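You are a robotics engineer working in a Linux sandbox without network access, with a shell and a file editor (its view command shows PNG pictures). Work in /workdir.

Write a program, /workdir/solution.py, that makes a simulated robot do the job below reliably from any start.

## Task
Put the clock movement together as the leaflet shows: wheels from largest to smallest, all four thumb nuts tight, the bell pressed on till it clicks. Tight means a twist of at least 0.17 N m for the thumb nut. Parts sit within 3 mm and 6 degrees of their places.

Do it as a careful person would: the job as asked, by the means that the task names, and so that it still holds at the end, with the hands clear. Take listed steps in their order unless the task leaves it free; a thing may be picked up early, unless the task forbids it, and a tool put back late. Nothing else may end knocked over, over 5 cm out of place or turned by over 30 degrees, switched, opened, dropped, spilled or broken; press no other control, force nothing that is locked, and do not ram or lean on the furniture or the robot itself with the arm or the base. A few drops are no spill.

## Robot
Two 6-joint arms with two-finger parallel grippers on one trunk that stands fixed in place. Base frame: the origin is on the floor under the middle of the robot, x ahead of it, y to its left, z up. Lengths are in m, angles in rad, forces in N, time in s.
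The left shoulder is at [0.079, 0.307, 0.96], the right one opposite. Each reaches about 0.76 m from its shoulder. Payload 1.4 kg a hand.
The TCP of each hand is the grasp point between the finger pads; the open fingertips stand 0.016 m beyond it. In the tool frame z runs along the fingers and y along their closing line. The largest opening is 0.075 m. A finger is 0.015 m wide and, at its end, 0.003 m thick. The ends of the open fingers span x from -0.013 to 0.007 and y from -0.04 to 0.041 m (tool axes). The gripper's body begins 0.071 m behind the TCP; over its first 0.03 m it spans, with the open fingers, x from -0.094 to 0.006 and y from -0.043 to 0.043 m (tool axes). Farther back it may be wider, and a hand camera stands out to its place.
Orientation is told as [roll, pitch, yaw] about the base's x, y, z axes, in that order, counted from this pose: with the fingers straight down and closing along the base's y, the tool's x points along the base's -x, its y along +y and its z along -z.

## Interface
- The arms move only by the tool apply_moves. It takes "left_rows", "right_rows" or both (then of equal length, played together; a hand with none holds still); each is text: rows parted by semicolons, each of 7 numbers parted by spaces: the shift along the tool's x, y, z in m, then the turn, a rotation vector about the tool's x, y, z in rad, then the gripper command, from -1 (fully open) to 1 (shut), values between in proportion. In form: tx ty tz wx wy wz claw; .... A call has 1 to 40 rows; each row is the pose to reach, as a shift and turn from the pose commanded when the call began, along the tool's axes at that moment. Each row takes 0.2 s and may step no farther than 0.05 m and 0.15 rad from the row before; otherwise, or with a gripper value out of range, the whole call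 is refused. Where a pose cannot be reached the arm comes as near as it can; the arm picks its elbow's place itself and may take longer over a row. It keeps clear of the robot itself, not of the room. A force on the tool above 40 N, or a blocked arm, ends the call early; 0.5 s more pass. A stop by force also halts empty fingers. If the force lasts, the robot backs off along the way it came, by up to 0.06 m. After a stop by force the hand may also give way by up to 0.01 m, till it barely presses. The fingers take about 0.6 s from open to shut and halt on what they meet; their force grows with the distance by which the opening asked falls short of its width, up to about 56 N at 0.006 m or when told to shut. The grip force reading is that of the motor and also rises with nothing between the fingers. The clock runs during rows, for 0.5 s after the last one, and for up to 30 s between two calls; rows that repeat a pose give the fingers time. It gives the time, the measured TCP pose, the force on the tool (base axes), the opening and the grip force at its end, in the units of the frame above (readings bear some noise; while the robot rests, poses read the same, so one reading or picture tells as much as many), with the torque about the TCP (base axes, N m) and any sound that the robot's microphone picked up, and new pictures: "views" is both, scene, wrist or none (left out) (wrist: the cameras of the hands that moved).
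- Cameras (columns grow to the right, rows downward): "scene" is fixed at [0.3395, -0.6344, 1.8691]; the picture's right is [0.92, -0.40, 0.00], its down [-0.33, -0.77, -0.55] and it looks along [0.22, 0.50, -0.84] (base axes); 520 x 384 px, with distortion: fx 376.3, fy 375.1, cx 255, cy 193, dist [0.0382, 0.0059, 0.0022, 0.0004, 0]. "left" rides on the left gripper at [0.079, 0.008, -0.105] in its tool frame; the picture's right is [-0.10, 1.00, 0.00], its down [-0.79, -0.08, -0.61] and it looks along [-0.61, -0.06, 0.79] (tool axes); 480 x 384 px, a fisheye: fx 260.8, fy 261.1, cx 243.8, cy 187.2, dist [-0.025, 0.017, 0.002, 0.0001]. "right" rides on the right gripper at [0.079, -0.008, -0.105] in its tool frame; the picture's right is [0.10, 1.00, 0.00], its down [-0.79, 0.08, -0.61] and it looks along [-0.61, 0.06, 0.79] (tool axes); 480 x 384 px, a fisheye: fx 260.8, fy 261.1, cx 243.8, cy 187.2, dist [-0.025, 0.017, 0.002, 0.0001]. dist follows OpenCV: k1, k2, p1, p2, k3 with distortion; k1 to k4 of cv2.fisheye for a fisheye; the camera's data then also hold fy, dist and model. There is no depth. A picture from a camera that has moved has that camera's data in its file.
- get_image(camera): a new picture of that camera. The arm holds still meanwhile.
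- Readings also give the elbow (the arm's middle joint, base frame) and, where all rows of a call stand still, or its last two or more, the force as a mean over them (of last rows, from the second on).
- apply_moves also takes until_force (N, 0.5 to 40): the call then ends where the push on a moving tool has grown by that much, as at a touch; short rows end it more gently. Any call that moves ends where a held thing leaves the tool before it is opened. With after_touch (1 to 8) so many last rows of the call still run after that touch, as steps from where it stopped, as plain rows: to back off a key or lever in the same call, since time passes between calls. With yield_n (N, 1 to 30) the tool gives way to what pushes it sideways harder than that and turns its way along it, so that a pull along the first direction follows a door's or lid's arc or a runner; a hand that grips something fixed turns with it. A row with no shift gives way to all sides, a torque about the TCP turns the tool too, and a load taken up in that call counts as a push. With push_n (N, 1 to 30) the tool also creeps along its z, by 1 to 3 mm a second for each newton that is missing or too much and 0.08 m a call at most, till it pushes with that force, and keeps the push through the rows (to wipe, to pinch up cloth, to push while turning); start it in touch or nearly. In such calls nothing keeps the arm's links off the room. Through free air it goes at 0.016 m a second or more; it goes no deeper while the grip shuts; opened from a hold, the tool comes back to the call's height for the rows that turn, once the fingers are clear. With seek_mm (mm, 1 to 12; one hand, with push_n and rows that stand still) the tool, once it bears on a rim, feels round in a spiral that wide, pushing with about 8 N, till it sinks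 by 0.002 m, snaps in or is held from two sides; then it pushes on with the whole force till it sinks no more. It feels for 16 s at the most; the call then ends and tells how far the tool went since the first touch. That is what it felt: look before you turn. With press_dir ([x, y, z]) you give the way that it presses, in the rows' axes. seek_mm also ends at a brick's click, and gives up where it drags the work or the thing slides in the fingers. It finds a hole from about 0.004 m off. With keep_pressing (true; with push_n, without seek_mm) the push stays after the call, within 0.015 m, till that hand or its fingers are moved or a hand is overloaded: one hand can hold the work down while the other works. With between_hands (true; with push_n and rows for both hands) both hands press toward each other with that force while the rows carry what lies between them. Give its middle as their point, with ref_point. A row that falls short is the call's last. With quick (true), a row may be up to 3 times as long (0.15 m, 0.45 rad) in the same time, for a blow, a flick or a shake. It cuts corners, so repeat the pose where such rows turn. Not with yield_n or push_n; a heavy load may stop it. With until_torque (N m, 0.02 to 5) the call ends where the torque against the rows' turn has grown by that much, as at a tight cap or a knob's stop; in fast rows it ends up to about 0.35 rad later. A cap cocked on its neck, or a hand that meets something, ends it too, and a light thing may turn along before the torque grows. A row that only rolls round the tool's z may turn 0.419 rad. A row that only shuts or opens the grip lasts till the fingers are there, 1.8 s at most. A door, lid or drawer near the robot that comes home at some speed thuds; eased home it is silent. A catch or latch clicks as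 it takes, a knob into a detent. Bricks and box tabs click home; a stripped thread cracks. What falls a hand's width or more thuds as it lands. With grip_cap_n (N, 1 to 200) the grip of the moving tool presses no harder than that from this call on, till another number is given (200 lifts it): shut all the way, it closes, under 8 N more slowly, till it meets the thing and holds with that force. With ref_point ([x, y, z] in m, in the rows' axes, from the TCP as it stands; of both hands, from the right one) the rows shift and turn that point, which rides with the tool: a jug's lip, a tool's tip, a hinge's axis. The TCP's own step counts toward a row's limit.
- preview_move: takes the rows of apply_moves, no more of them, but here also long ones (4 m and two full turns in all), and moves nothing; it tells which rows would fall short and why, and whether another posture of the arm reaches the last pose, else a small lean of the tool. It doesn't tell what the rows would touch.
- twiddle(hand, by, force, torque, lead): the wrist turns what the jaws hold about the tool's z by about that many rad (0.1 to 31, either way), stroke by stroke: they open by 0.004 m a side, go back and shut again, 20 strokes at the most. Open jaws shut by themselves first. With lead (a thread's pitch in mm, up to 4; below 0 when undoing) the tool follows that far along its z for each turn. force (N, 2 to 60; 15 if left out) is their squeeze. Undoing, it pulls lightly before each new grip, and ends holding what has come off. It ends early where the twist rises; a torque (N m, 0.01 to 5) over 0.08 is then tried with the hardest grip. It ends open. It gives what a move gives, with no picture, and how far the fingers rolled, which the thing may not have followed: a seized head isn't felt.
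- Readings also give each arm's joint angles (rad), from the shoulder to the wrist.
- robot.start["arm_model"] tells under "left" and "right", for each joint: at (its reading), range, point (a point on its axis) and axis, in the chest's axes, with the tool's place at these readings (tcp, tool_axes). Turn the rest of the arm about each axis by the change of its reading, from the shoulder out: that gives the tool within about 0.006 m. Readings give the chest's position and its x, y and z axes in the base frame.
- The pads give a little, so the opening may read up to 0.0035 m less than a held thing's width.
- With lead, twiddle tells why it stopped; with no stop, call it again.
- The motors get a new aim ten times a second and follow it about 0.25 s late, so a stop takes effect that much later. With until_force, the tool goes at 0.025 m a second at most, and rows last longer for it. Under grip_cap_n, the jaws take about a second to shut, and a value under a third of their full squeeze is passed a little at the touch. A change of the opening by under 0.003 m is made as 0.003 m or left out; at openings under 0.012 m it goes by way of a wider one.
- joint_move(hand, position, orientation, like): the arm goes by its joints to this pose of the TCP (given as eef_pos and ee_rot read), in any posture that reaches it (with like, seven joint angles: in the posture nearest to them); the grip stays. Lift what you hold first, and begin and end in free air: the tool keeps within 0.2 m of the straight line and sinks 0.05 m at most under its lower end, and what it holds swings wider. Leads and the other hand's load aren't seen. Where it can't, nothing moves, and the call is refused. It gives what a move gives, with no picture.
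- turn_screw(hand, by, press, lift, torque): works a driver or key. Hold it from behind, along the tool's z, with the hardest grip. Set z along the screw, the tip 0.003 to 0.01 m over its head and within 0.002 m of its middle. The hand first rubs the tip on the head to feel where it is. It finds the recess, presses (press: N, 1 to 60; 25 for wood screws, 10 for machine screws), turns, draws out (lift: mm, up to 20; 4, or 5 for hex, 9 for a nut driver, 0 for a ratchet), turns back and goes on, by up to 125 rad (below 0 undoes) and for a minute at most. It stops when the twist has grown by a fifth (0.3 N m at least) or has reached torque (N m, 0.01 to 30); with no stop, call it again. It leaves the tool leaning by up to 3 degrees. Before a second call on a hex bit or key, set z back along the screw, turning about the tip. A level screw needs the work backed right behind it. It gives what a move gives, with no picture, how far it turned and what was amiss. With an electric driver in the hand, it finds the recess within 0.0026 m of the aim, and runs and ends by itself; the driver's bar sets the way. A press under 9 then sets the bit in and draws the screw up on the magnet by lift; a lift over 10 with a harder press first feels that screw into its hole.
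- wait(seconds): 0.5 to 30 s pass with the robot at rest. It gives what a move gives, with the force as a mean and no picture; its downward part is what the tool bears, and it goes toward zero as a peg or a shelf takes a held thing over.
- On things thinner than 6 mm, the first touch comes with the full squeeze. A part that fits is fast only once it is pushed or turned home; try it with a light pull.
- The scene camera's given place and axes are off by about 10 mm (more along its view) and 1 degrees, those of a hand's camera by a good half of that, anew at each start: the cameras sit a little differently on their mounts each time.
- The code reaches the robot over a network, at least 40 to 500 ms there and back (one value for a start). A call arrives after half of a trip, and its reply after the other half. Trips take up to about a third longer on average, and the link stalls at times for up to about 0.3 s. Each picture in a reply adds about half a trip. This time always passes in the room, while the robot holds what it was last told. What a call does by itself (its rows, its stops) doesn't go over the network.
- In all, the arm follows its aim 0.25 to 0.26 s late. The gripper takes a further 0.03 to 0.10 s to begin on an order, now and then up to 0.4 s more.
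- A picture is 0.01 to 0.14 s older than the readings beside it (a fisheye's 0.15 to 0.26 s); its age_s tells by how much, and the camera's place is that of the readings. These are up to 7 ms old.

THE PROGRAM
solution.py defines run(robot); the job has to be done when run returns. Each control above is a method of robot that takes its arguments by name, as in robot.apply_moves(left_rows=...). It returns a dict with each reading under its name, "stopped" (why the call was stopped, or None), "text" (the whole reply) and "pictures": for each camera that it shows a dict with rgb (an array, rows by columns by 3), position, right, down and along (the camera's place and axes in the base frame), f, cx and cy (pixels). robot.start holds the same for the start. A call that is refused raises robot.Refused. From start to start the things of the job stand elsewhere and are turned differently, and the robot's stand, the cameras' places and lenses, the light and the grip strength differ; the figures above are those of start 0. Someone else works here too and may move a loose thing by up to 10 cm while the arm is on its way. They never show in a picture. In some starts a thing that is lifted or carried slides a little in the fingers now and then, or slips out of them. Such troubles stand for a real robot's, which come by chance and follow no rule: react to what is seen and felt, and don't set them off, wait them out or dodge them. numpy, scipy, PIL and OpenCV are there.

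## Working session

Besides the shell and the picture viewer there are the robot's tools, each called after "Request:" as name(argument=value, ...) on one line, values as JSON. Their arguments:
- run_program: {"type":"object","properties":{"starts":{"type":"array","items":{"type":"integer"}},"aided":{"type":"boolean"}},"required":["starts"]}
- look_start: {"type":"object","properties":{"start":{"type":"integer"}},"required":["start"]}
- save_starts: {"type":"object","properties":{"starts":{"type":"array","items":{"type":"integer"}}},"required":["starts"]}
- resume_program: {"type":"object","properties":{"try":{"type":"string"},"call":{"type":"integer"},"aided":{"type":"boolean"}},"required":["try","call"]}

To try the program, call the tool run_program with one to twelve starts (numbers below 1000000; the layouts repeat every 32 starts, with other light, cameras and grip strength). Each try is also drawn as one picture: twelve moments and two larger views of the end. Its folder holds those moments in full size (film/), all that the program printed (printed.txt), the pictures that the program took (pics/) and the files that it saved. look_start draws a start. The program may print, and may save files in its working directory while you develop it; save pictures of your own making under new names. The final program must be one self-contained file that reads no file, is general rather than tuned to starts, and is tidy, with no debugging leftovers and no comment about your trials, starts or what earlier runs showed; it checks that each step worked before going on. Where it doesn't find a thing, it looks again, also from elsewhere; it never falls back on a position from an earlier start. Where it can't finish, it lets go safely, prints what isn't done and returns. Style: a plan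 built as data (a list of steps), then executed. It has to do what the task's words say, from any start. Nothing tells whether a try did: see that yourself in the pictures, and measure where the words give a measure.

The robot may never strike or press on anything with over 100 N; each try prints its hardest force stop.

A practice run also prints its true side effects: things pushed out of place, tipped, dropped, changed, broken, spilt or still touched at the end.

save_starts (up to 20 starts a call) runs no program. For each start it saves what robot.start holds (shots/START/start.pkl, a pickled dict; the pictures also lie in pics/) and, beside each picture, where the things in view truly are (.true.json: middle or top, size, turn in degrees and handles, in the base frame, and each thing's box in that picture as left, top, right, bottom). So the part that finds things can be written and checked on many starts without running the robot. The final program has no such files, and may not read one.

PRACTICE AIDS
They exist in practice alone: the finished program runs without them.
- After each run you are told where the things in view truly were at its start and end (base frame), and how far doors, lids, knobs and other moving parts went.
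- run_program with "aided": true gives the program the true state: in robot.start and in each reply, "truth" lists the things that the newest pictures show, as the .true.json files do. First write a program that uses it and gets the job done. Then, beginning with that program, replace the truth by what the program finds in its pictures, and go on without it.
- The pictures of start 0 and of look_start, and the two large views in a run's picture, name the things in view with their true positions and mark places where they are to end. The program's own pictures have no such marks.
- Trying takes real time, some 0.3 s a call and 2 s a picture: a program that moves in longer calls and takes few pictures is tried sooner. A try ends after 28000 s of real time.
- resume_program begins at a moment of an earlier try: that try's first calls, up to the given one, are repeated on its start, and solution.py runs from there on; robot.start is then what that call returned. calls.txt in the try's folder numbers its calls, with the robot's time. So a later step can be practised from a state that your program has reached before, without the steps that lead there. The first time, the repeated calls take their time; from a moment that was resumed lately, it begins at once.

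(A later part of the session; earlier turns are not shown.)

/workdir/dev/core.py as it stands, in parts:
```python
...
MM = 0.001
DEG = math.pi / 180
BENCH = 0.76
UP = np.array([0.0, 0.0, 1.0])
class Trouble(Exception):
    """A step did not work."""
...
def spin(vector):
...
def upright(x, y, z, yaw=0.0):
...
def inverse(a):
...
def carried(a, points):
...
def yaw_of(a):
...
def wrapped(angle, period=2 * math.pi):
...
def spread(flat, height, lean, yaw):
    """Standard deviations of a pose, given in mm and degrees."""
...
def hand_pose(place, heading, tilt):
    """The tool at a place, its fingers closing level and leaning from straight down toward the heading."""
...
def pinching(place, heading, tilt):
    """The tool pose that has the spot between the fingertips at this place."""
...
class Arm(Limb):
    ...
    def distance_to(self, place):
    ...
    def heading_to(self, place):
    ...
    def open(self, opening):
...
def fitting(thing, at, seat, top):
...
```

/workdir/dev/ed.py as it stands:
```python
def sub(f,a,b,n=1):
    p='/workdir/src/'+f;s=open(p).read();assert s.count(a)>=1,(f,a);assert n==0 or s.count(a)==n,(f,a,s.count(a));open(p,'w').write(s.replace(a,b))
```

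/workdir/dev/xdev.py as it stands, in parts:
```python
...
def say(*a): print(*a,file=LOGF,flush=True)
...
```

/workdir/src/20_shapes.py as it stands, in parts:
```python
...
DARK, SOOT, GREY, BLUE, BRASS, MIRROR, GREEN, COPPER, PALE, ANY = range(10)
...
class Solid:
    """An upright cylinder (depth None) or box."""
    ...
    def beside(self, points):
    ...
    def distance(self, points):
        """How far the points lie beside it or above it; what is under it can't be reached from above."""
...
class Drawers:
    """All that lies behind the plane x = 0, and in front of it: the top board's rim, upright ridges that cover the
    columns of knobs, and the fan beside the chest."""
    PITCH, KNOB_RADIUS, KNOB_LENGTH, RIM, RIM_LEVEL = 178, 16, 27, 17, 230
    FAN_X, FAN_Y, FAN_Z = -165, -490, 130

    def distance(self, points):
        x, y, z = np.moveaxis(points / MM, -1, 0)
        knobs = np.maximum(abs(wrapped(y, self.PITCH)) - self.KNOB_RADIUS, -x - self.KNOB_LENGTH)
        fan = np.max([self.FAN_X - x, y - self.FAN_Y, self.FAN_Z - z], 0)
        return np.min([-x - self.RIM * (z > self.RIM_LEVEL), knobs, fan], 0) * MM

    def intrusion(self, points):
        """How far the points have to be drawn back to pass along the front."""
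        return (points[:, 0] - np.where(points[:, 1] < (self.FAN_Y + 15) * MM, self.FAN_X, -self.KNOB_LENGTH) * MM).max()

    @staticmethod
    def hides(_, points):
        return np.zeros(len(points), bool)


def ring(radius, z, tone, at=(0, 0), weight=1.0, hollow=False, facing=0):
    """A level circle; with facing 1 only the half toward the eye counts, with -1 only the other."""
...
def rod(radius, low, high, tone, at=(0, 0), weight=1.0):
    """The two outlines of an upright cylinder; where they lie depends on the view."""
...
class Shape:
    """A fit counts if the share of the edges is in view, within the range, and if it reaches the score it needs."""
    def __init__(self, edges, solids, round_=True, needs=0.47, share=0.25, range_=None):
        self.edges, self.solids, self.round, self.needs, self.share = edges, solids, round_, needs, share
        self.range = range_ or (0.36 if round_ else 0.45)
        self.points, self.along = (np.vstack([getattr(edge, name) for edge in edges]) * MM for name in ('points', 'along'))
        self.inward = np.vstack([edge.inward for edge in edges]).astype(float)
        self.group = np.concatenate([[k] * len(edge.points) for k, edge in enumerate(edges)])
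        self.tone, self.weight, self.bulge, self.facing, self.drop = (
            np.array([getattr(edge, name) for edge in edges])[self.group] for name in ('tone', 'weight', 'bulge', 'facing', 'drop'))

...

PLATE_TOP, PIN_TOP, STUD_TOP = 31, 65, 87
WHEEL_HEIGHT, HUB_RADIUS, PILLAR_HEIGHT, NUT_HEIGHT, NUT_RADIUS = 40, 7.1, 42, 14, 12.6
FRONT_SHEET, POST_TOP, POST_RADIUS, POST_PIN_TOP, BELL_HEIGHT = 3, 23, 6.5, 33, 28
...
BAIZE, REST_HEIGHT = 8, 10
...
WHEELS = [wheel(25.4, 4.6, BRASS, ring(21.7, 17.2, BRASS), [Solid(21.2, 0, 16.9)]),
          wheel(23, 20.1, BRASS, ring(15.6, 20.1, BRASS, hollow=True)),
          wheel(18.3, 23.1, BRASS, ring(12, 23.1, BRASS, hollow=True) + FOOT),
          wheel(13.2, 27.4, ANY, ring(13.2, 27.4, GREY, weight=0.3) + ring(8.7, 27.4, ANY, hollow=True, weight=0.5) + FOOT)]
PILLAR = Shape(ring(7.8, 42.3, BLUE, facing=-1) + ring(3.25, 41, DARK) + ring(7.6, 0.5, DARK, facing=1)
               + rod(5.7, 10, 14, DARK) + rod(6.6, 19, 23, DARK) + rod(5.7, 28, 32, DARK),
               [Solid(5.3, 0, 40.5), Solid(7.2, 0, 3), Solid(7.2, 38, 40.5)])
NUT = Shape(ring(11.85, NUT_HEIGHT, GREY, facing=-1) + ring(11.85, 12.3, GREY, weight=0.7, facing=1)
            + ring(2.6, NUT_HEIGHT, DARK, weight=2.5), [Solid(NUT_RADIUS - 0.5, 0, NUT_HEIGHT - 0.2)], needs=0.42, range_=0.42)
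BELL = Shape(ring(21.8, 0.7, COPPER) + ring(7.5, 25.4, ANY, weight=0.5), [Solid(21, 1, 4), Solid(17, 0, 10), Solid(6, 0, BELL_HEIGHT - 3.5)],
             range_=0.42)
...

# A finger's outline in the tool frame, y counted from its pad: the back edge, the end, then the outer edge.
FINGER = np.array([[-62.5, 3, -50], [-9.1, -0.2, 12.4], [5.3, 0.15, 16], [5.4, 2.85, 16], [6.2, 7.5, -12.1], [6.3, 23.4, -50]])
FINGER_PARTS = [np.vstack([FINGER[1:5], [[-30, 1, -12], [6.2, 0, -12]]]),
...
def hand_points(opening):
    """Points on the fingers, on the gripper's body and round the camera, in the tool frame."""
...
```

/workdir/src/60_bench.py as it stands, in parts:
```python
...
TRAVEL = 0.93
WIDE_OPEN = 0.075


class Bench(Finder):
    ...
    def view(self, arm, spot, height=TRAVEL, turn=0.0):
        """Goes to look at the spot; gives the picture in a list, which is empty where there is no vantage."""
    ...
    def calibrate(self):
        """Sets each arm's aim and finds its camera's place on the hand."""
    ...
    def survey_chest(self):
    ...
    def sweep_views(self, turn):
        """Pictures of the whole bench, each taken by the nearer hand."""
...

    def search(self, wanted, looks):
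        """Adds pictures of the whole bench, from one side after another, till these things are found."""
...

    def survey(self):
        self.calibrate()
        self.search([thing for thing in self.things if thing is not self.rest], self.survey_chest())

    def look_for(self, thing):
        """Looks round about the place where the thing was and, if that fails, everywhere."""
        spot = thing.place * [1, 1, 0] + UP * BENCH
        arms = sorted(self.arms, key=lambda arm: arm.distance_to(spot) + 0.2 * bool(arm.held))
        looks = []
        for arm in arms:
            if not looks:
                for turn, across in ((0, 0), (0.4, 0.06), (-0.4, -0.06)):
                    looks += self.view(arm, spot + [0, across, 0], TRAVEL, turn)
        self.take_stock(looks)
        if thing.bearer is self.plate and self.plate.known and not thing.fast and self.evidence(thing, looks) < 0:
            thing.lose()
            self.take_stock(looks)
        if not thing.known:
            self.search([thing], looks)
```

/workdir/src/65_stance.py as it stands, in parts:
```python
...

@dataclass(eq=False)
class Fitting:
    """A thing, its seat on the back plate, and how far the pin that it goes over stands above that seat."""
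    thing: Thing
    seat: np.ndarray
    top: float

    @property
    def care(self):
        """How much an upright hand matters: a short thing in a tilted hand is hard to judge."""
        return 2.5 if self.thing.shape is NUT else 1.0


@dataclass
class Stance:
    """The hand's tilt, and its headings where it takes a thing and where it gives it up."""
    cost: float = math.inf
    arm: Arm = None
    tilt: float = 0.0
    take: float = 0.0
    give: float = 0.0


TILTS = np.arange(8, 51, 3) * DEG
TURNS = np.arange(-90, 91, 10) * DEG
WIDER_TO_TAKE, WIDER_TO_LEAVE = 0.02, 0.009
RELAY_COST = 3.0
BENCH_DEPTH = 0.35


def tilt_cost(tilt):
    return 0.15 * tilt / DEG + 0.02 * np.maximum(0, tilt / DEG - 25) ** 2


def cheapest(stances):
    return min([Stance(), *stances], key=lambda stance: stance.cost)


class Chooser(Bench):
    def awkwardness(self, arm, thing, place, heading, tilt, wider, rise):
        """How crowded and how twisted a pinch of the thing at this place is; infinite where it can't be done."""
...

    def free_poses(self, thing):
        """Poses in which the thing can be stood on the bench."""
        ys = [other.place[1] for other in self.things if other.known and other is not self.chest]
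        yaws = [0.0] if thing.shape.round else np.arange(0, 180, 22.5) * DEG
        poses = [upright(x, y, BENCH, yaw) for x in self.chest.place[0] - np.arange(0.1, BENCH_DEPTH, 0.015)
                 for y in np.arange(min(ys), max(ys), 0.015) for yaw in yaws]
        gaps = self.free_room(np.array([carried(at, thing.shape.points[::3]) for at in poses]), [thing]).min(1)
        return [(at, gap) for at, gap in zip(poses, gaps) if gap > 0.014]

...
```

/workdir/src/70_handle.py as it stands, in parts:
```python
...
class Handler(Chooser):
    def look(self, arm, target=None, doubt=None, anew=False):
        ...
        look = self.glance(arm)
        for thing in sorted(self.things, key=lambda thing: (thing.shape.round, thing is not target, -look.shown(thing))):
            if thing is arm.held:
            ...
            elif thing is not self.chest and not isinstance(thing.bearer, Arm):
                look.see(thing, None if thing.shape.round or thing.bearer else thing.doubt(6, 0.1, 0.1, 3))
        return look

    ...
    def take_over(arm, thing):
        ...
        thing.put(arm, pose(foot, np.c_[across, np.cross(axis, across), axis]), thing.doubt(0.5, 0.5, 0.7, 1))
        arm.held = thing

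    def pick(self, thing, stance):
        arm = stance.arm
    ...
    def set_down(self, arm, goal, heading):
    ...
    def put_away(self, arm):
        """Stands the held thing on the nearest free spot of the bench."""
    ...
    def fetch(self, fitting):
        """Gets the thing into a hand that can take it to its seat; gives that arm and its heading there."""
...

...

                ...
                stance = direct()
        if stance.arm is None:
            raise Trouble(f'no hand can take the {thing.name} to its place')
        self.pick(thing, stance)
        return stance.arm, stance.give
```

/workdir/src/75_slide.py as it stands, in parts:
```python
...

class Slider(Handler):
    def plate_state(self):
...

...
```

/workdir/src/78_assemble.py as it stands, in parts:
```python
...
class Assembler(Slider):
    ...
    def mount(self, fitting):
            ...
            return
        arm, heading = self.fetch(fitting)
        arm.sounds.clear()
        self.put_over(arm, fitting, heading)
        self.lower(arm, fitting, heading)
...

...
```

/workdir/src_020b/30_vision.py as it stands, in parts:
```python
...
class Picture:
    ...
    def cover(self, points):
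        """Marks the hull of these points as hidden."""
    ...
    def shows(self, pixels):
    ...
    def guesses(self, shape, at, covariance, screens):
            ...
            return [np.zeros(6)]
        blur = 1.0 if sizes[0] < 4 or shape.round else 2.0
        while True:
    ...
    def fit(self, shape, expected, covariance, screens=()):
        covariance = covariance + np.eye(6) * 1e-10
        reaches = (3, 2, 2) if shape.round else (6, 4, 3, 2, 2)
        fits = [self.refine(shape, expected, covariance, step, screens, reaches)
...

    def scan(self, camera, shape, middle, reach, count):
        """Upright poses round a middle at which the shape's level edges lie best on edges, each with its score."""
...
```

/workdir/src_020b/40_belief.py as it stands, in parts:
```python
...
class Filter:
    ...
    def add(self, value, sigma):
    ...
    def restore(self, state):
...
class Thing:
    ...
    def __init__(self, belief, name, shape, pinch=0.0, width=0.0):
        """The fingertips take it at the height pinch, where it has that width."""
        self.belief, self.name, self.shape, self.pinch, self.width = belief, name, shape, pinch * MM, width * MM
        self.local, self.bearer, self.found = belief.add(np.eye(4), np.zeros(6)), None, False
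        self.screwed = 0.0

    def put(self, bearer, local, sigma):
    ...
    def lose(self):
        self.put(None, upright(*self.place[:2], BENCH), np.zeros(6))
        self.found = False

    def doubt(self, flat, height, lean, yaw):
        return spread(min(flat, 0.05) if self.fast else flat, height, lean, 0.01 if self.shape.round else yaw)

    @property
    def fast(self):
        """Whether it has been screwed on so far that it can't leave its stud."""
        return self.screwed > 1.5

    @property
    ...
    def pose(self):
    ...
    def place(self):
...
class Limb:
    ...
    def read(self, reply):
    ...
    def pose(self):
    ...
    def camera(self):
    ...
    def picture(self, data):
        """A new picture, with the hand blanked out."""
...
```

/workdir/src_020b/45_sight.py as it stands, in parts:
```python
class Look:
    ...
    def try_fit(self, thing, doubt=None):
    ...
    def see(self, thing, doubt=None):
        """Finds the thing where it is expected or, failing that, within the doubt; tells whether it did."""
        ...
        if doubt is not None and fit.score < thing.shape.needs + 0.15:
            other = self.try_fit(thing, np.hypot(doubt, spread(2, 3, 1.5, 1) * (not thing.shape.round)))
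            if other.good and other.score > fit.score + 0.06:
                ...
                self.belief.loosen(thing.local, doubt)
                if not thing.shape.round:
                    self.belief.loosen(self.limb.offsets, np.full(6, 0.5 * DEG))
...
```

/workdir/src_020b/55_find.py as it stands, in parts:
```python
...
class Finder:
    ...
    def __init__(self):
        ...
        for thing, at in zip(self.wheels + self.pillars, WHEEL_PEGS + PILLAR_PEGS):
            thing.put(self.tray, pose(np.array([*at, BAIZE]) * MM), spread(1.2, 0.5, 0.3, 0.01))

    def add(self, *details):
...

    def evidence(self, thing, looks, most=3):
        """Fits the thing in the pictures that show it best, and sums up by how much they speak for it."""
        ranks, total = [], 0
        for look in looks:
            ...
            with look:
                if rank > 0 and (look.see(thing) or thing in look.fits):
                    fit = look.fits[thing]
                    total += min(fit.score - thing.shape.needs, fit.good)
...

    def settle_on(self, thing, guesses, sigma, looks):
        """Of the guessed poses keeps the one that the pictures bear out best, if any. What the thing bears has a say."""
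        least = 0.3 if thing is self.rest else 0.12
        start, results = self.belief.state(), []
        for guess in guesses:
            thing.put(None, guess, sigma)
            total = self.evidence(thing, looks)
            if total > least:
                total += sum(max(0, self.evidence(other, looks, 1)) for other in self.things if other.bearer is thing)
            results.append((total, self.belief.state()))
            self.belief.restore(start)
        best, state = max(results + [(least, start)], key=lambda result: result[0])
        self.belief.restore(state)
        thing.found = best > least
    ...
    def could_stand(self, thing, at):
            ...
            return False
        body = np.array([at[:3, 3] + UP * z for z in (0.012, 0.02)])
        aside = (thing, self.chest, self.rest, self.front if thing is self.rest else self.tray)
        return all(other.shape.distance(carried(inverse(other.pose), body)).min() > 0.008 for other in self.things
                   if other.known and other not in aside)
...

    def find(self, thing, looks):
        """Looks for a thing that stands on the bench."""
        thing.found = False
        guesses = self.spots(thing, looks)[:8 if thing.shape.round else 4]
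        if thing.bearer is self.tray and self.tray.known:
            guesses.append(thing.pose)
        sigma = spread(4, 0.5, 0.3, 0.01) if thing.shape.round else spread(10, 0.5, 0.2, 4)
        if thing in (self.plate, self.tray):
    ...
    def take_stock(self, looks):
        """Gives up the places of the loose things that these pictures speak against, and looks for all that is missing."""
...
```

```bash
cd /workdir/dev; python - <<'E'
from ed import sub
sub('20_shapes.py','''        self.range = range_ or (0.36 if round_ else 0.45)
''','''        self.small, self.range = round_, range_ or (0.36 if round_ else 0.45)
''')
sub('20_shapes.py','''PLATE_TOP, PIN_TOP, STUD_TOP = 31, 65, 87
''','''@dataclass
class Turned:
    """A round part as it shows from any side: drums (radius, low, high), the height at which it is taken when it lies,
    and the tilts (degrees) at which it can come to rest."""
    drums: list
    spot: float
    rests: tuple
    bore: float = 2.0

    @property
    def shape(self):
        edges = [edge for radius, low, high in self.drums
                 for edge in rod(radius, low, high, ANY) + ring(radius - 0.3, low, ANY) + ring(radius - 0.3, high, ANY)]
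        ends = min(drum[1] for drum in self.drums), max(drum[2] for drum in self.drums)
        bores = [edge for z in ends if self.bore for edge in ring(self.bore, z, DARK, weight=2)]
        return Shape(edges + bores, [Solid(radius - 0.9, low + 0.2, high - 0.2) for radius, low, high in self.drums])


class Fallen(Shape):
    """A round part tilted toward x. Its frame lies on the ground, under the spot at which it is taken."""

    def __init__(self, turned, tilt):
        self.standing, self.tilt = turned.shape, tilt
        super().__init__(self.standing.edges, [], False, 0.5, range_=0.4)
        self.spot = max((turned.spot - z) * math.cos(tilt) + radius * abs(math.sin(tilt))
                        for radius, *ends in turned.drums for z in ends) * MM
        self.lie = pose(UP * self.spot, spin((0, tilt, 0))) @ pose(-UP * turned.spot * MM)
        self.small, self.points = True, carried(self.lie, self.points)
        self.solids = [Solid(np.hypot(*self.points[:, :2].T).max() / MM, 0, self.points[:, 2].max() / MM)]

    def seen_from(self, eye):
        points, along, inward, hidden = self.standing.seen_from(carried(inverse(self.lie), eye))
        return carried(self.lie, points), along @ self.lie[:3, :3].T, inward @ self.lie[:3, :3].T, hidden

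    def hides(self, eye, points):
        return self.standing.hides(carried(inverse(self.lie), eye), carried(inverse(self.lie), points))

    def touches(self, points):
        local = carried(inverse(self.lie), points)
        return any(((solid.distance(local) < MM) & (local[:, 2] > (solid.low - 1) * MM)).any() for solid in self.standing.solids)


PLATE_TOP, PIN_TOP, STUD_TOP = 31, 65, 87
''')
sub('20_shapes.py','''
# A finger's outline''','''TURNED = {WHEELS[0]: Turned([(25.2, 1.6, 4.6), (21.7, 4.6, 17.2), (HUB_RADIUS, 17.2, WHEEL_HEIGHT)], 32, (120,)),
          WHEELS[1]: Turned([(6.4, 0, 17.1), (22.6, 17.1, 20.1), (HUB_RADIUS, 20.1, WHEEL_HEIGHT)], 33, (46, 128)),
          WHEELS[2]: Turned([(6.4, 0, 20.1), (18, 20.1, 23.1), (HUB_RADIUS, 23.1, WHEEL_HEIGHT)], 34, (59, 123)),
          WHEELS[3]: Turned([(6.4, 0, 24.4), (13.2, 24.4, 27.4), (HUB_RADIUS, 27.4, WHEEL_HEIGHT)], 36, (74, 116)),
          PILLAR: Turned([(7.8, 0, 3), (6.1, 6, 36), (7.8, 39, PILLAR_HEIGHT)], 31, (90,), 3.2),
          NUT: Turned([(6.5, 0, 4.5), (12.3, 4.5, NUT_HEIGHT)], 8, (90, 180), 2.6),
          BELL: Turned([(21.6, 0.3, 6), (7, 15, 27)], 22, (125, 180), 0)}

# A finger's outline''')
sub('30_vision.py','sizes[0] < 4 or shape.round','sizes[0] < 4 or shape.small')
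sub('30_vision.py','(3, 2, 2) if shape.round','(3, 2, 2) if shape.small')
sub('30_vision.py','''    def scan(self, camera, shape, middle, reach, count):''','''    def knots(self, camera, grid):
        """On a grid of points: how strongly edges of all directions crowd round each, and which of them are in view."""
        pixels = self.pixels(carried(inverse(camera), grid)).astype(np.float32)
        shown = self.shows(pixels) & (np.linalg.norm(grid - camera[:3, 3], axis=2) < 0.4)
        level = cv2.remap(cv2.GaussianBlur(self.colours, (0, 0), 0.8), pixels, None, cv2.INTER_LINEAR)
        rows, columns = np.gradient(level, axis=(0, 1))
        weight = cv2.erode(shown.astype(np.float32), None) / ((rows ** 2 + columns ** 2).sum(2) + (5 * self.EDGE) ** 2)
        a, b, c = (cv2.GaussianBlur(product.sum(2) * weight, (0, 0), 3.5) for product in (rows ** 2, rows * columns, columns ** 2))
        return (a + c - np.hypot(a - c, 2 * b)) * shown, shown

    def scan(self, camera, shape, middle, reach, count):''')
sub('45_sight.py','(not thing.shape.round)))','(not thing.shape.small)))')
sub('45_sight.py','if not thing.shape.round:','if not thing.shape.small:')
sub('70_handle.py','key=lambda thing: (thing.shape.round, thing','key=lambda thing: (thing.shape.small, thing')
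sub('70_handle.py','None if thing.shape.round or thing.bearer','None if thing.shape.small or thing.bearer')
sub('70_handle.py','''        arm.held = thing

''','''        arm.held, thing.dropped = thing, False

''')
sub('40_belief.py','''        self.belief, self.name, self.shape, self.pinch, self.width = belief, name, shape, pinch * MM, width * MM
        self.local, self.bearer, self.found = belief.add(np.eye(4), np.zeros(6)), None, False
        self.screwed = 0.0
''','''        self.belief, self.name, self.shape, self.standing = belief, name, shape, shape
        self.standing_pinch, self.width = pinch * MM, width * MM
        self.local, self.bearer, self.found = belief.add(np.eye(4), np.zeros(6)), None, False
        self.screwed, self.dropped, self.pins = 0.0, False, {}
''')
sub('40_belief.py','''        self.put(None, upright(*self.place[:2], BENCH), np.zeros(6))
        self.found = False
''','''        self.put(None, upright(*self.place[:2], BENCH), np.zeros(6))
        self.shape, self.found, self.dropped = self.standing, False, True

    @property
    def fallen(self):
        return isinstance(self.shape, Fallen)

    @property
    def pinch(self):
        return max(self.shape.spot, 7.5 * MM) if self.fallen else self.standing_pinch
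''')
# ---- finder
sub('55_find.py','''            thing.put(self.tray, pose(np.array([*at, BAIZE]) * MM), spread(1.2, 0.5, 0.3, 0.01))
''','''            thing.pins[self.tray] = pose(np.array([*at, BAIZE]) * MM)
            thing.put(self.tray, thing.pins[self.tray], spread(1.2, 0.5, 0.3, 0.01))
''')
sub('55_find.py','''    def settle_on(self, thing, guesses, sigma, looks):
        """Of the guessed poses keeps the one that the pictures bear out best, if any. What the thing bears has a say."""
        least = 0.3 if thing is self.rest else 0.12
        start, results = self.belief.state(), []
        for guess in guesses:
            thing.put(None, guess, sigma)
''','''    def settle_on(self, thing, guesses, sigma, looks, shapes=None):
        """Of the guessed poses keeps the one that the pictures bear out best, if any. What the thing bears has a say."""
        least = 0.3 if thing is self.rest else 0.12
        nothing, results = (least, self.belief.state(), thing.shape), []
        for guess, thing.shape in zip(guesses, shapes or [thing.shape] * len(guesses)):
            thing.put(None, guess, sigma)
''')
sub('55_find.py','''            results.append((total, self.belief.state()))
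            self.belief.restore(start)
        best, state = max(results + [(least, start)], key=lambda result: result[0])
''','''            results.append((total, self.belief.state(), thing.shape))
            self.belief.restore(nothing[1])
        best, state, thing.shape = max([nothing, *results], key=lambda result: result[0])
''')
sub('55_find.py','''        body = np.array([at[:3, 3] + UP * z for z in (0.012, 0.02)])
        aside = (thing, self.chest, self.rest, self.front if thing is self.rest else self.tray)
''','''        body = np.array([at[:3, 3] + UP * z for z in (0.012, 0.02)])
        aside = (thing, self.chest, self.rest, self.front if thing is self.rest else None)
''')
sub('55_find.py','''    def find(self, thing, looks):
        """Looks for a thing that stands on the bench."""
        thing.found = False
        guesses = self.spots(thing, looks)[:8 if thing.shape.round else 4]
        if thing.bearer is self.tray and self.tray.known:
            guesses.append(thing.pose)
''','''    def find(self, thing, looks, anywhere=True):
        """Looks for a thing that stands on one of its pins, or anywhere on the bench."""
        thing.found, thing.shape = False, thing.standing if thing.fallen else thing.shape
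        guesses = self.spots(thing, looks)[:8 if thing.shape.round else 4] if anywhere else []
        guesses += [bearer.pose @ local for bearer, local in thing.pins.items() if bearer.known]
''')
sub('55_find.py','''    @staticmethod
    def compare(things, looks):''','''    def ground(self, points):
        """These spots, raised onto the board or the plate that lies there."""
        level = np.full(points.shape[:-1], BENCH)
        for thing in self.tray, self.plate, self.front:
            if thing.known and thing.bearer is None:
                local = carried(inverse(thing.pose), points)
                for solid in (solid for solid in thing.shape.solids if solid.depth):
                    level = np.maximum(level, (thing.place[2] + solid.high * MM) * (solid.beside(local) < 0))
        return np.concatenate([points[..., :2], level[..., None]], -1)

    def oddities(self, thing, looks, count):
        """Spots at which something small shows that is none of the known things; those near where the thing was come first."""
        xs, ys = np.arange(-0.38, -0.012, 0.002), np.arange(-0.52, 0.56, 0.002)
        grid = self.ground(np.dstack([*np.meshgrid(xs, ys, indexing='ij'), np.zeros((len(xs), len(ys)))]) + self.chest.place)
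        others = [other for other in self.things if other.known and other is not self.chest]
        total, views = 0, 0.5
        for look in looks:
            with look:
                blind = look.picture.blind.copy()
                for other in others:
                    if other.shape.small and look.distance(other) < 0.45:
                        look.picture.cover(carried(inverse(look.limb.camera) @ other.pose, other.shape.points * [1.2, 1.2, 1]))
                knots, shown = look.picture.knots(look.limb.camera, grid + UP * 0.008)
                total, views, look.picture.blind = total + np.sqrt(knots.clip(0)), views + shown, blind
        worth, spots = (total / views / (1 + np.linalg.norm(grid - thing.place, axis=2) / 0.3)).astype(np.float32), []
        for _ in range(count):
            row, column = np.unravel_index(worth.argmax(), worth.shape)
            spots.append(grid[row, column])
            cv2.circle(worth, (int(column), int(row)), 10, 0, -1)
        return spots

    def find_fallen(self, thing, looks):
        """Looks for a round part in each of the ways in which it can have come to rest."""
        thing.found, turned, sigma, ranked = False, TURNED[thing.standing], spread(5, 1, 3, 9), []
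        shapes = [Fallen(turned, tilt * DEG) for tilt in (0, *turned.rests)]
        for spot in self.oddities(thing, looks, 10):
            for thing.shape in shapes:
                middle, fits = thing.shape.points.mean(0) * [1, 1, 0], []
                for yaw in np.arange(0, 360, 30 if math.sin(thing.shape.tilt) > 0.1 else 360) * DEG:
                    thing.put(None, upright(*spot, yaw) @ pose(-middle), sigma)
                    fits.append((self.evidence(thing, looks, 1, True), thing.shape, thing.pose))
                ranked += sorted(fits, key=lambda fit: -fit[0])[:2]
        _, shapes, guesses = zip(*sorted(ranked, key=lambda fit: -fit[0])[:16])
        thing.shape = thing.standing
        if self.settle_on(thing, guesses, sigma, looks, shapes) and thing.shape.tilt == 0:
            thing.shape = thing.standing
            thing.put(None, upright(*thing.place), thing.doubt(2, 0.7, 0.5, 1))
        return thing.found

    @staticmethod
    def compare(things, looks):''')
sub('55_find.py','''    def evidence(self, thing, looks, most=3):
        """Fits the thing in the pictures that show it best, and sums up by how much they speak for it."""
''','''    def evidence(self, thing, looks, most=3, trial=False):
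        """Fits the thing in the pictures that show it best, and sums up by how much they speak for it.
        A trial leaves what is known as it is."""
''')
sub('55_find.py','''                if rank > 0 and (look.see(thing) or thing in look.fits):
''','''                if rank > 0 and trial:
                    total += look.try_fit(thing).score
                elif rank > 0 and (look.see(thing) or thing in look.fits):
''')
# ---- bench
a=open('../src/60_bench.py').read();i=a.index('    def search(self, wanted, looks):')
open('../src/60_bench.py','w').write(a[:i]+'''    def survey(self):
        """Adds pictures of the whole bench, from one side after another, till all things are found."""
        self.calibrate()
        looks, wanted = self.survey_chest(), [thing for thing in self.things if thing is not self.rest]
        for turn in SIDES:
            looks += self.sweep_views(turn)
            self.take_stock(looks)
            if all(thing.known for thing in wanted):
                return
        raise Trouble('not found: ' + ', '.join(thing.name for thing in wanted if not thing.known))

    def locate(self, thing, looks):
        """Tells whether these pictures show where the thing is."""
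        may_lie = thing.standing in TURNED
        if thing.bearer is self.plate and self.plate.known and not thing.fast and self.evidence(thing, looks) < 0:
            thing.lose()
        if may_lie and (thing.dropped or thing.fallen):
            thing.found = False
            self.compare([other for other in self.things if other is not self.chest and not isinstance(other.bearer, Arm)], looks)
            if self.find(thing, looks, False) or self.find_fallen(thing, looks):
                return True
        self.take_stock(looks)
        return thing.known or may_lie and thing.bearer is not self.plate and self.find_fallen(thing, looks)

    def look_for(self, thing):
        """Looks round about the place where the thing was and, if that fails, everywhere."""
        spot, looks = thing.place * [1, 1, 0] + UP * BENCH, []
        for arm in sorted(self.arms, key=lambda arm: arm.distance_to(spot) + 0.2 * bool(arm.held)):
            if not looks:
                for turn in SIDES:
                    looks += self.view(arm, spot + [0, 0.15 * turn, 0], TRAVEL, turn)
        for turn in SIDES:
            if looks and self.locate(thing, looks):
                return
            looks += self.sweep_views(turn)
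        if not self.locate(thing, looks):
            raise Trouble(f'the {thing.name} was not found')


''')
sub('60_bench.py','WIDE_OPEN = 0.075\n','WIDE_OPEN = 0.075\nSIDES = 0, 0.4, -0.4\n')
open('../src/72_right.py','w').write('''# ---------------------------------------------------------------- standing up a part that has fallen

LEANS = np.arange(-40, 46, 5) * DEG
ACROSS = np.array([90, -90, 65, -65, 0]) * DEG


class Righter(Handler):
    def ways_to_take(self, arm, thing):
        """Grips across the axis of a fallen part: the cost, the heading, the lean, and which way the lean has to change."""
        bearing, on_its_head = arm.heading_to(thing.place), thing.shape.tilt > 3
        for way in 1, -1:
            along = bearing + wrapped(yaw_of(thing.pose) + (way < 0) * math.pi - bearing)
            for heading in bearing + ACROSS if on_its_head else [along]:
                for lean in LEANS:
                    cost = self.awkwardness(arm, thing, thing.place, heading, lean, WIDER_TO_TAKE, 0.036)
                    hand = carried(pinching(thing.place + UP * thing.pinch, heading, lean), hand_points(thing.width + 0.003))
                    if cost < math.inf and not thing.shape.touches(carried(inverse(thing.pose), hand)):
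                        yield cost + 0.5 * tilt_cost(abs(lean)), heading, lean, way

    def ways_to_give(self, arm, thing, free):
        """For each lean the best open spot, and a heading at which the part lies handy for a further turn."""
        stops = sorted(free, key=lambda option: max(0.4, arm.distance_to(option[0][:3, 3])) - 2 * min(option[1], 0.07))[:40:4]
        for lean in LEANS:
            cost, k, heading = min(((self.awkwardness(arm, thing, stop[:3, 3], heading, lean, WIDER_TO_LEAVE, 0.036)
                                     + 8 * (turn == 0) + 0.3 * k, k, heading)
                                    for k, (stop, _) in enumerate(stops) for turn in ACROSS
                                    for heading in [arm.heading_to(stop[:3, 3]) + turn]), default=(math.inf, 0, 0))
            if cost < math.inf:
                yield cost + 0.5 * tilt_cost(abs(lean)), heading, lean, stops[k][0]

    def roll_over(self, thing):
        """Takes a fallen part, turns it toward upright by as much as the hand can lean, and sets it down."""
        shape, plans = thing.shape, []
        free = self.free_poses(thing, thing.standing)
        for arm in self.arms:
            takes = list(self.ways_to_take(arm, thing))
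            for more, give, end, stop in self.ways_to_give(arm, thing, free) if takes else ():
                for cost, take, start, way in takes:
                    left = shape.tilt - way * (end - start)
                    plans.append((Stance(cost + more + abs(left) / DEG, arm, start, take, give), end, way, left, stop))
        if not plans:
            raise Trouble(f'no hand can take the fallen {thing.name}')
        stance, end, way, left, stop = min(plans, key=lambda plan: plan[0].cost)
        self.pick(thing, stance)
        spot = carried(thing.local.value, UP * shape.spot)
        thing.shape = Fallen(TURNED[thing.standing], left)
        axes = hand_pose((0, 0, 0), 0, end)[:3, :3].T @ spin(UP * (way < 0) * math.pi)
        thing.put(stance.arm, pose(spot, axes) @ pose(-UP * thing.shape.spot), thing.doubt(0.5, 0.5, 2, 0.5))
        self.set_down(stance.arm, upright(*stop[:3, 3], stance.give), stance.give)

    def stand_up(self, thing):
        """Sees to it that the thing's place is known and that it stands upright."""
        for _ in range(6):
            if not thing.known:
                self.look_for(thing)
            if not thing.fallen:
                return
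            if isinstance(thing.bearer, Arm):
                self.put_away(thing.bearer)
            else:
                self.roll_over(thing)
            thing.lose()
        raise Trouble(f'the {thing.name} could not be stood up')


''')
sub('75_slide.py','class Slider(Handler):','class Slider(Righter):')
sub('65_stance.py','''    def free_poses(self, thing):
        """Poses in which the thing can be stood on the bench."""
''','''    def free_poses(self, thing, shape=None):
        """Poses in which the thing can be stood on the bench, each with the room round it."""
        shape = shape or thing.shape
''')
sub('65_stance.py','yaws = [0.0] if thing.shape.round else','yaws = [0.0] if shape.round else')
sub('65_stance.py','carried(at, thing.shape.points[::3])','carried(at, shape.points[::3])')
sub('78_assemble.py','''        arm, heading = self.fetch(fitting)
        arm.sounds.clear()
''','''        self.stand_up(thing)
        thing.pins[self.plate] = fitting.seat
        arm, heading = self.fetch(fitting)
        arm.sounds.clear()
''')
sub('70_handle.py','''        if stance.arm is None:
            raise Trouble(f'no hand can take the {thing.name} to its place')
''','''        if stance.arm is None:
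            self.missed.append(thing)
            raise Trouble(f'no hand can take the {thing.name} to its place')
''')
E
./build.sh; python -c "import core"; cat s13.py | head -60
```

```text
import pickle,sys,time,glob
from core import *
from lay import layout
np.set_printoptions(precision=1,suppress=True,linewidth=200)
NM={'back plate':'clock back plate','front plate':'clock front plate','bell':'copper bell','pillar':'blued pillar','board':'green baize board'}
def replay(run,upto=99):
    L=pickle.load(open(f'../runs/{run}/log.pkl','rb'));W=Finder();st=L[0][2];limbs={h:Limb(W.belief,h,st) for h in SHOULDER};looks=[];ok=''
    for n,k,o in L[1:upto]:
        if n=='get_image' and len(ok)<2: ok+=str(limbs[k['camera']].fit_mount(o['pictures'][k['camera']]))[0]
        elif n=='apply_moves' and o.get('pictures'):
            A=limbs[list(o['pictures'])[0]];A.read(o);looks.append(Look(A,W.things))
    return W,looks,ok
def truth(k):
    T=layout(k%32);P=[t for t in T if t['name']=='blued pillar'];c=np.mean([p['centre'] for p in P],0);tp=upright(c[0],c[1],BENCH,P[0]['yaw']*DEG)@pose((.001,.0376,0))
    return [t for t in T if t['name']!='green baize board']+[dict(name='green baize board',centre=tp[:3,3],yaw=P[0]['yaw'],foot_top_z=[BENCH])]
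def err(th,T):
    C=[t for t in T if t['name']==NM.get(th.name,th.name)]
    if not th.known: return 'MISSING'
    if not C: return '?%.2f,%.2f'%tuple(th.place[:2])
    t=min(C,key=lambda t:np.linalg.norm(th.place[:2]-t['centre'][:2]));d=np.linalg.norm(th.place[:2]-t['centre'][:2])/MM
    return ('%.0f'%d if d<25 else 'WRONG%.2f,%.2f'%tuple(th.place[:2]))+('' if th.shape.round else '/%.0f°/z%.0f'%(wrapped(yaw_of(th.pose)/DEG-t['yaw'],360 if th.name=='back plate' else 180),(th.place[2]-t['foot_top_z'][0])/MM))
ev=Finder.evidence;EV={}
def evidence(s,th,looks,most=3):
    e=ev(s,th,looks,most);EV.setdefault(th,[]).append((e,th.place.copy()));return e
Finder.evidence=evidence
if __name__=='__main__':
  for run in sys.argv[1:]:
    t0=time.time();k=int(run.split('start')[1]);W,looks,s=replay(run,22);T=truth(k);EV.clear()
    W.find_chest(looks[:2]);W.take_stock(looks[:14])
    for th in [W.chest,W.tray,W.front,W.plate,W.rest,W.bell]+W.nuts:
        E=EV.get(th,[(0,th.place)]);same=[e for e,p in E if np.linalg.norm(p-th.place)<.02];other=[e for e,p in E if min([np.linalg.norm(p[:2]-t['centre'][:2]) for t in T if t['name']==NM.get(th.name,th.name)]+[np.linalg.norm(p-th.place)])>.03]
        s+=' %s %s [%.0f|%.0f]'%(th.name[:5].replace('thumb','n'),err(th,T) if th is not W.chest else '%.3f'%th.place[0],100*max(same+[-1]),100*max(other+[-1]))
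    print(k,s,'pegs',' '.join(err(t,T) for t in W.wheels+W.pillars),'t%.0f'%(time.time()-t0),flush=True)
```

```bash
cd /workdir; ls; ls src dev runs | head -150; wc -l src/*.py
```

```text
__pycache__
dev
pics
runs
shots
solution.py
src
src_019
src_020
src_020b
start0
tmp
dev:
arm0.py
ba0.py
ba1.py
ba2.py
ba3.py
build.sh
cam.py
core.py
crop.py
data.py
e1.py
e2.py
e3.py
e4.py
e5.py
ed.py
explib.py
f1.py
fit0.py
kin.py
kin0.py
lay.py
mk.sh
mock.py
mock2.py
mont.py
par.sh
plot.py
rl.py
rp.py
s1.py
s10.py
s11.py
s12.py
s13.py
s14.py
s15.py
s16.py
s17.py
s18.py
s19.py
s2.py
s20.py
s21.py
s3.py
s30.py
s31.py
s32.py
s33.py
s4.py
s40.py
s41.py
s42.py
s43.py
s44.py
s45.py
s5.py
s6.py
s7.py
s8.py
s9.py
t1.py
t2.py
t3.py
t4.py
t5.py
t6.py
t7.py
t8.py
t9.py
u1.py
u2.py
u3.py
u4.py
u5.py
v1.py
viz.py
w1.py
w10.py
w11.py
w12.py
w13.py
w14.py
w2.py
w3.py
w4.py
w5.py
w6.py
w7.py
w8.py
w9.py
x1.py
x2.py
x3.py
x4.py
x5.py
x6.py
x7.py
x8.py
x9.py
xdev.py
xlib.py
xlog.py

runs:
003_start5
004_start0
005_start0
006_start0
006_start1
007_start1
007_start11
007_start13
007_start8
008_start1
008_start13
008_start31
009_start1
010_start12
010_start25
011_start12
011_start23
011_start24
011_start8
012_start24
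013_start24
014_start24
015_start24
016_start20
016_start28
016_start30
017_start0
017_start10
017_start12
017_start15
017_start19
017_start2
017_start20
017_start26
017_start29
017_start3
017_start6
017_start7
018_start32
018_start34
018_start35
018_start42
018_start51
018_start52
   124 src/10_math.py
   296 src/20_shapes.py
   195 src/30_vision.py
   171 src/40_belief.py
    80 src/45_sight.py
   195 src/50_arm.py
   169 src/55_find.py
   151 src/60_bench.py
   108 src/65_stance.py
   286 src/70_handle.py
    65 src/72_right.py
   148 src/75_slide.py
   211 src/78_assemble.py
    59 src/80_plan.py
  2258 total
```

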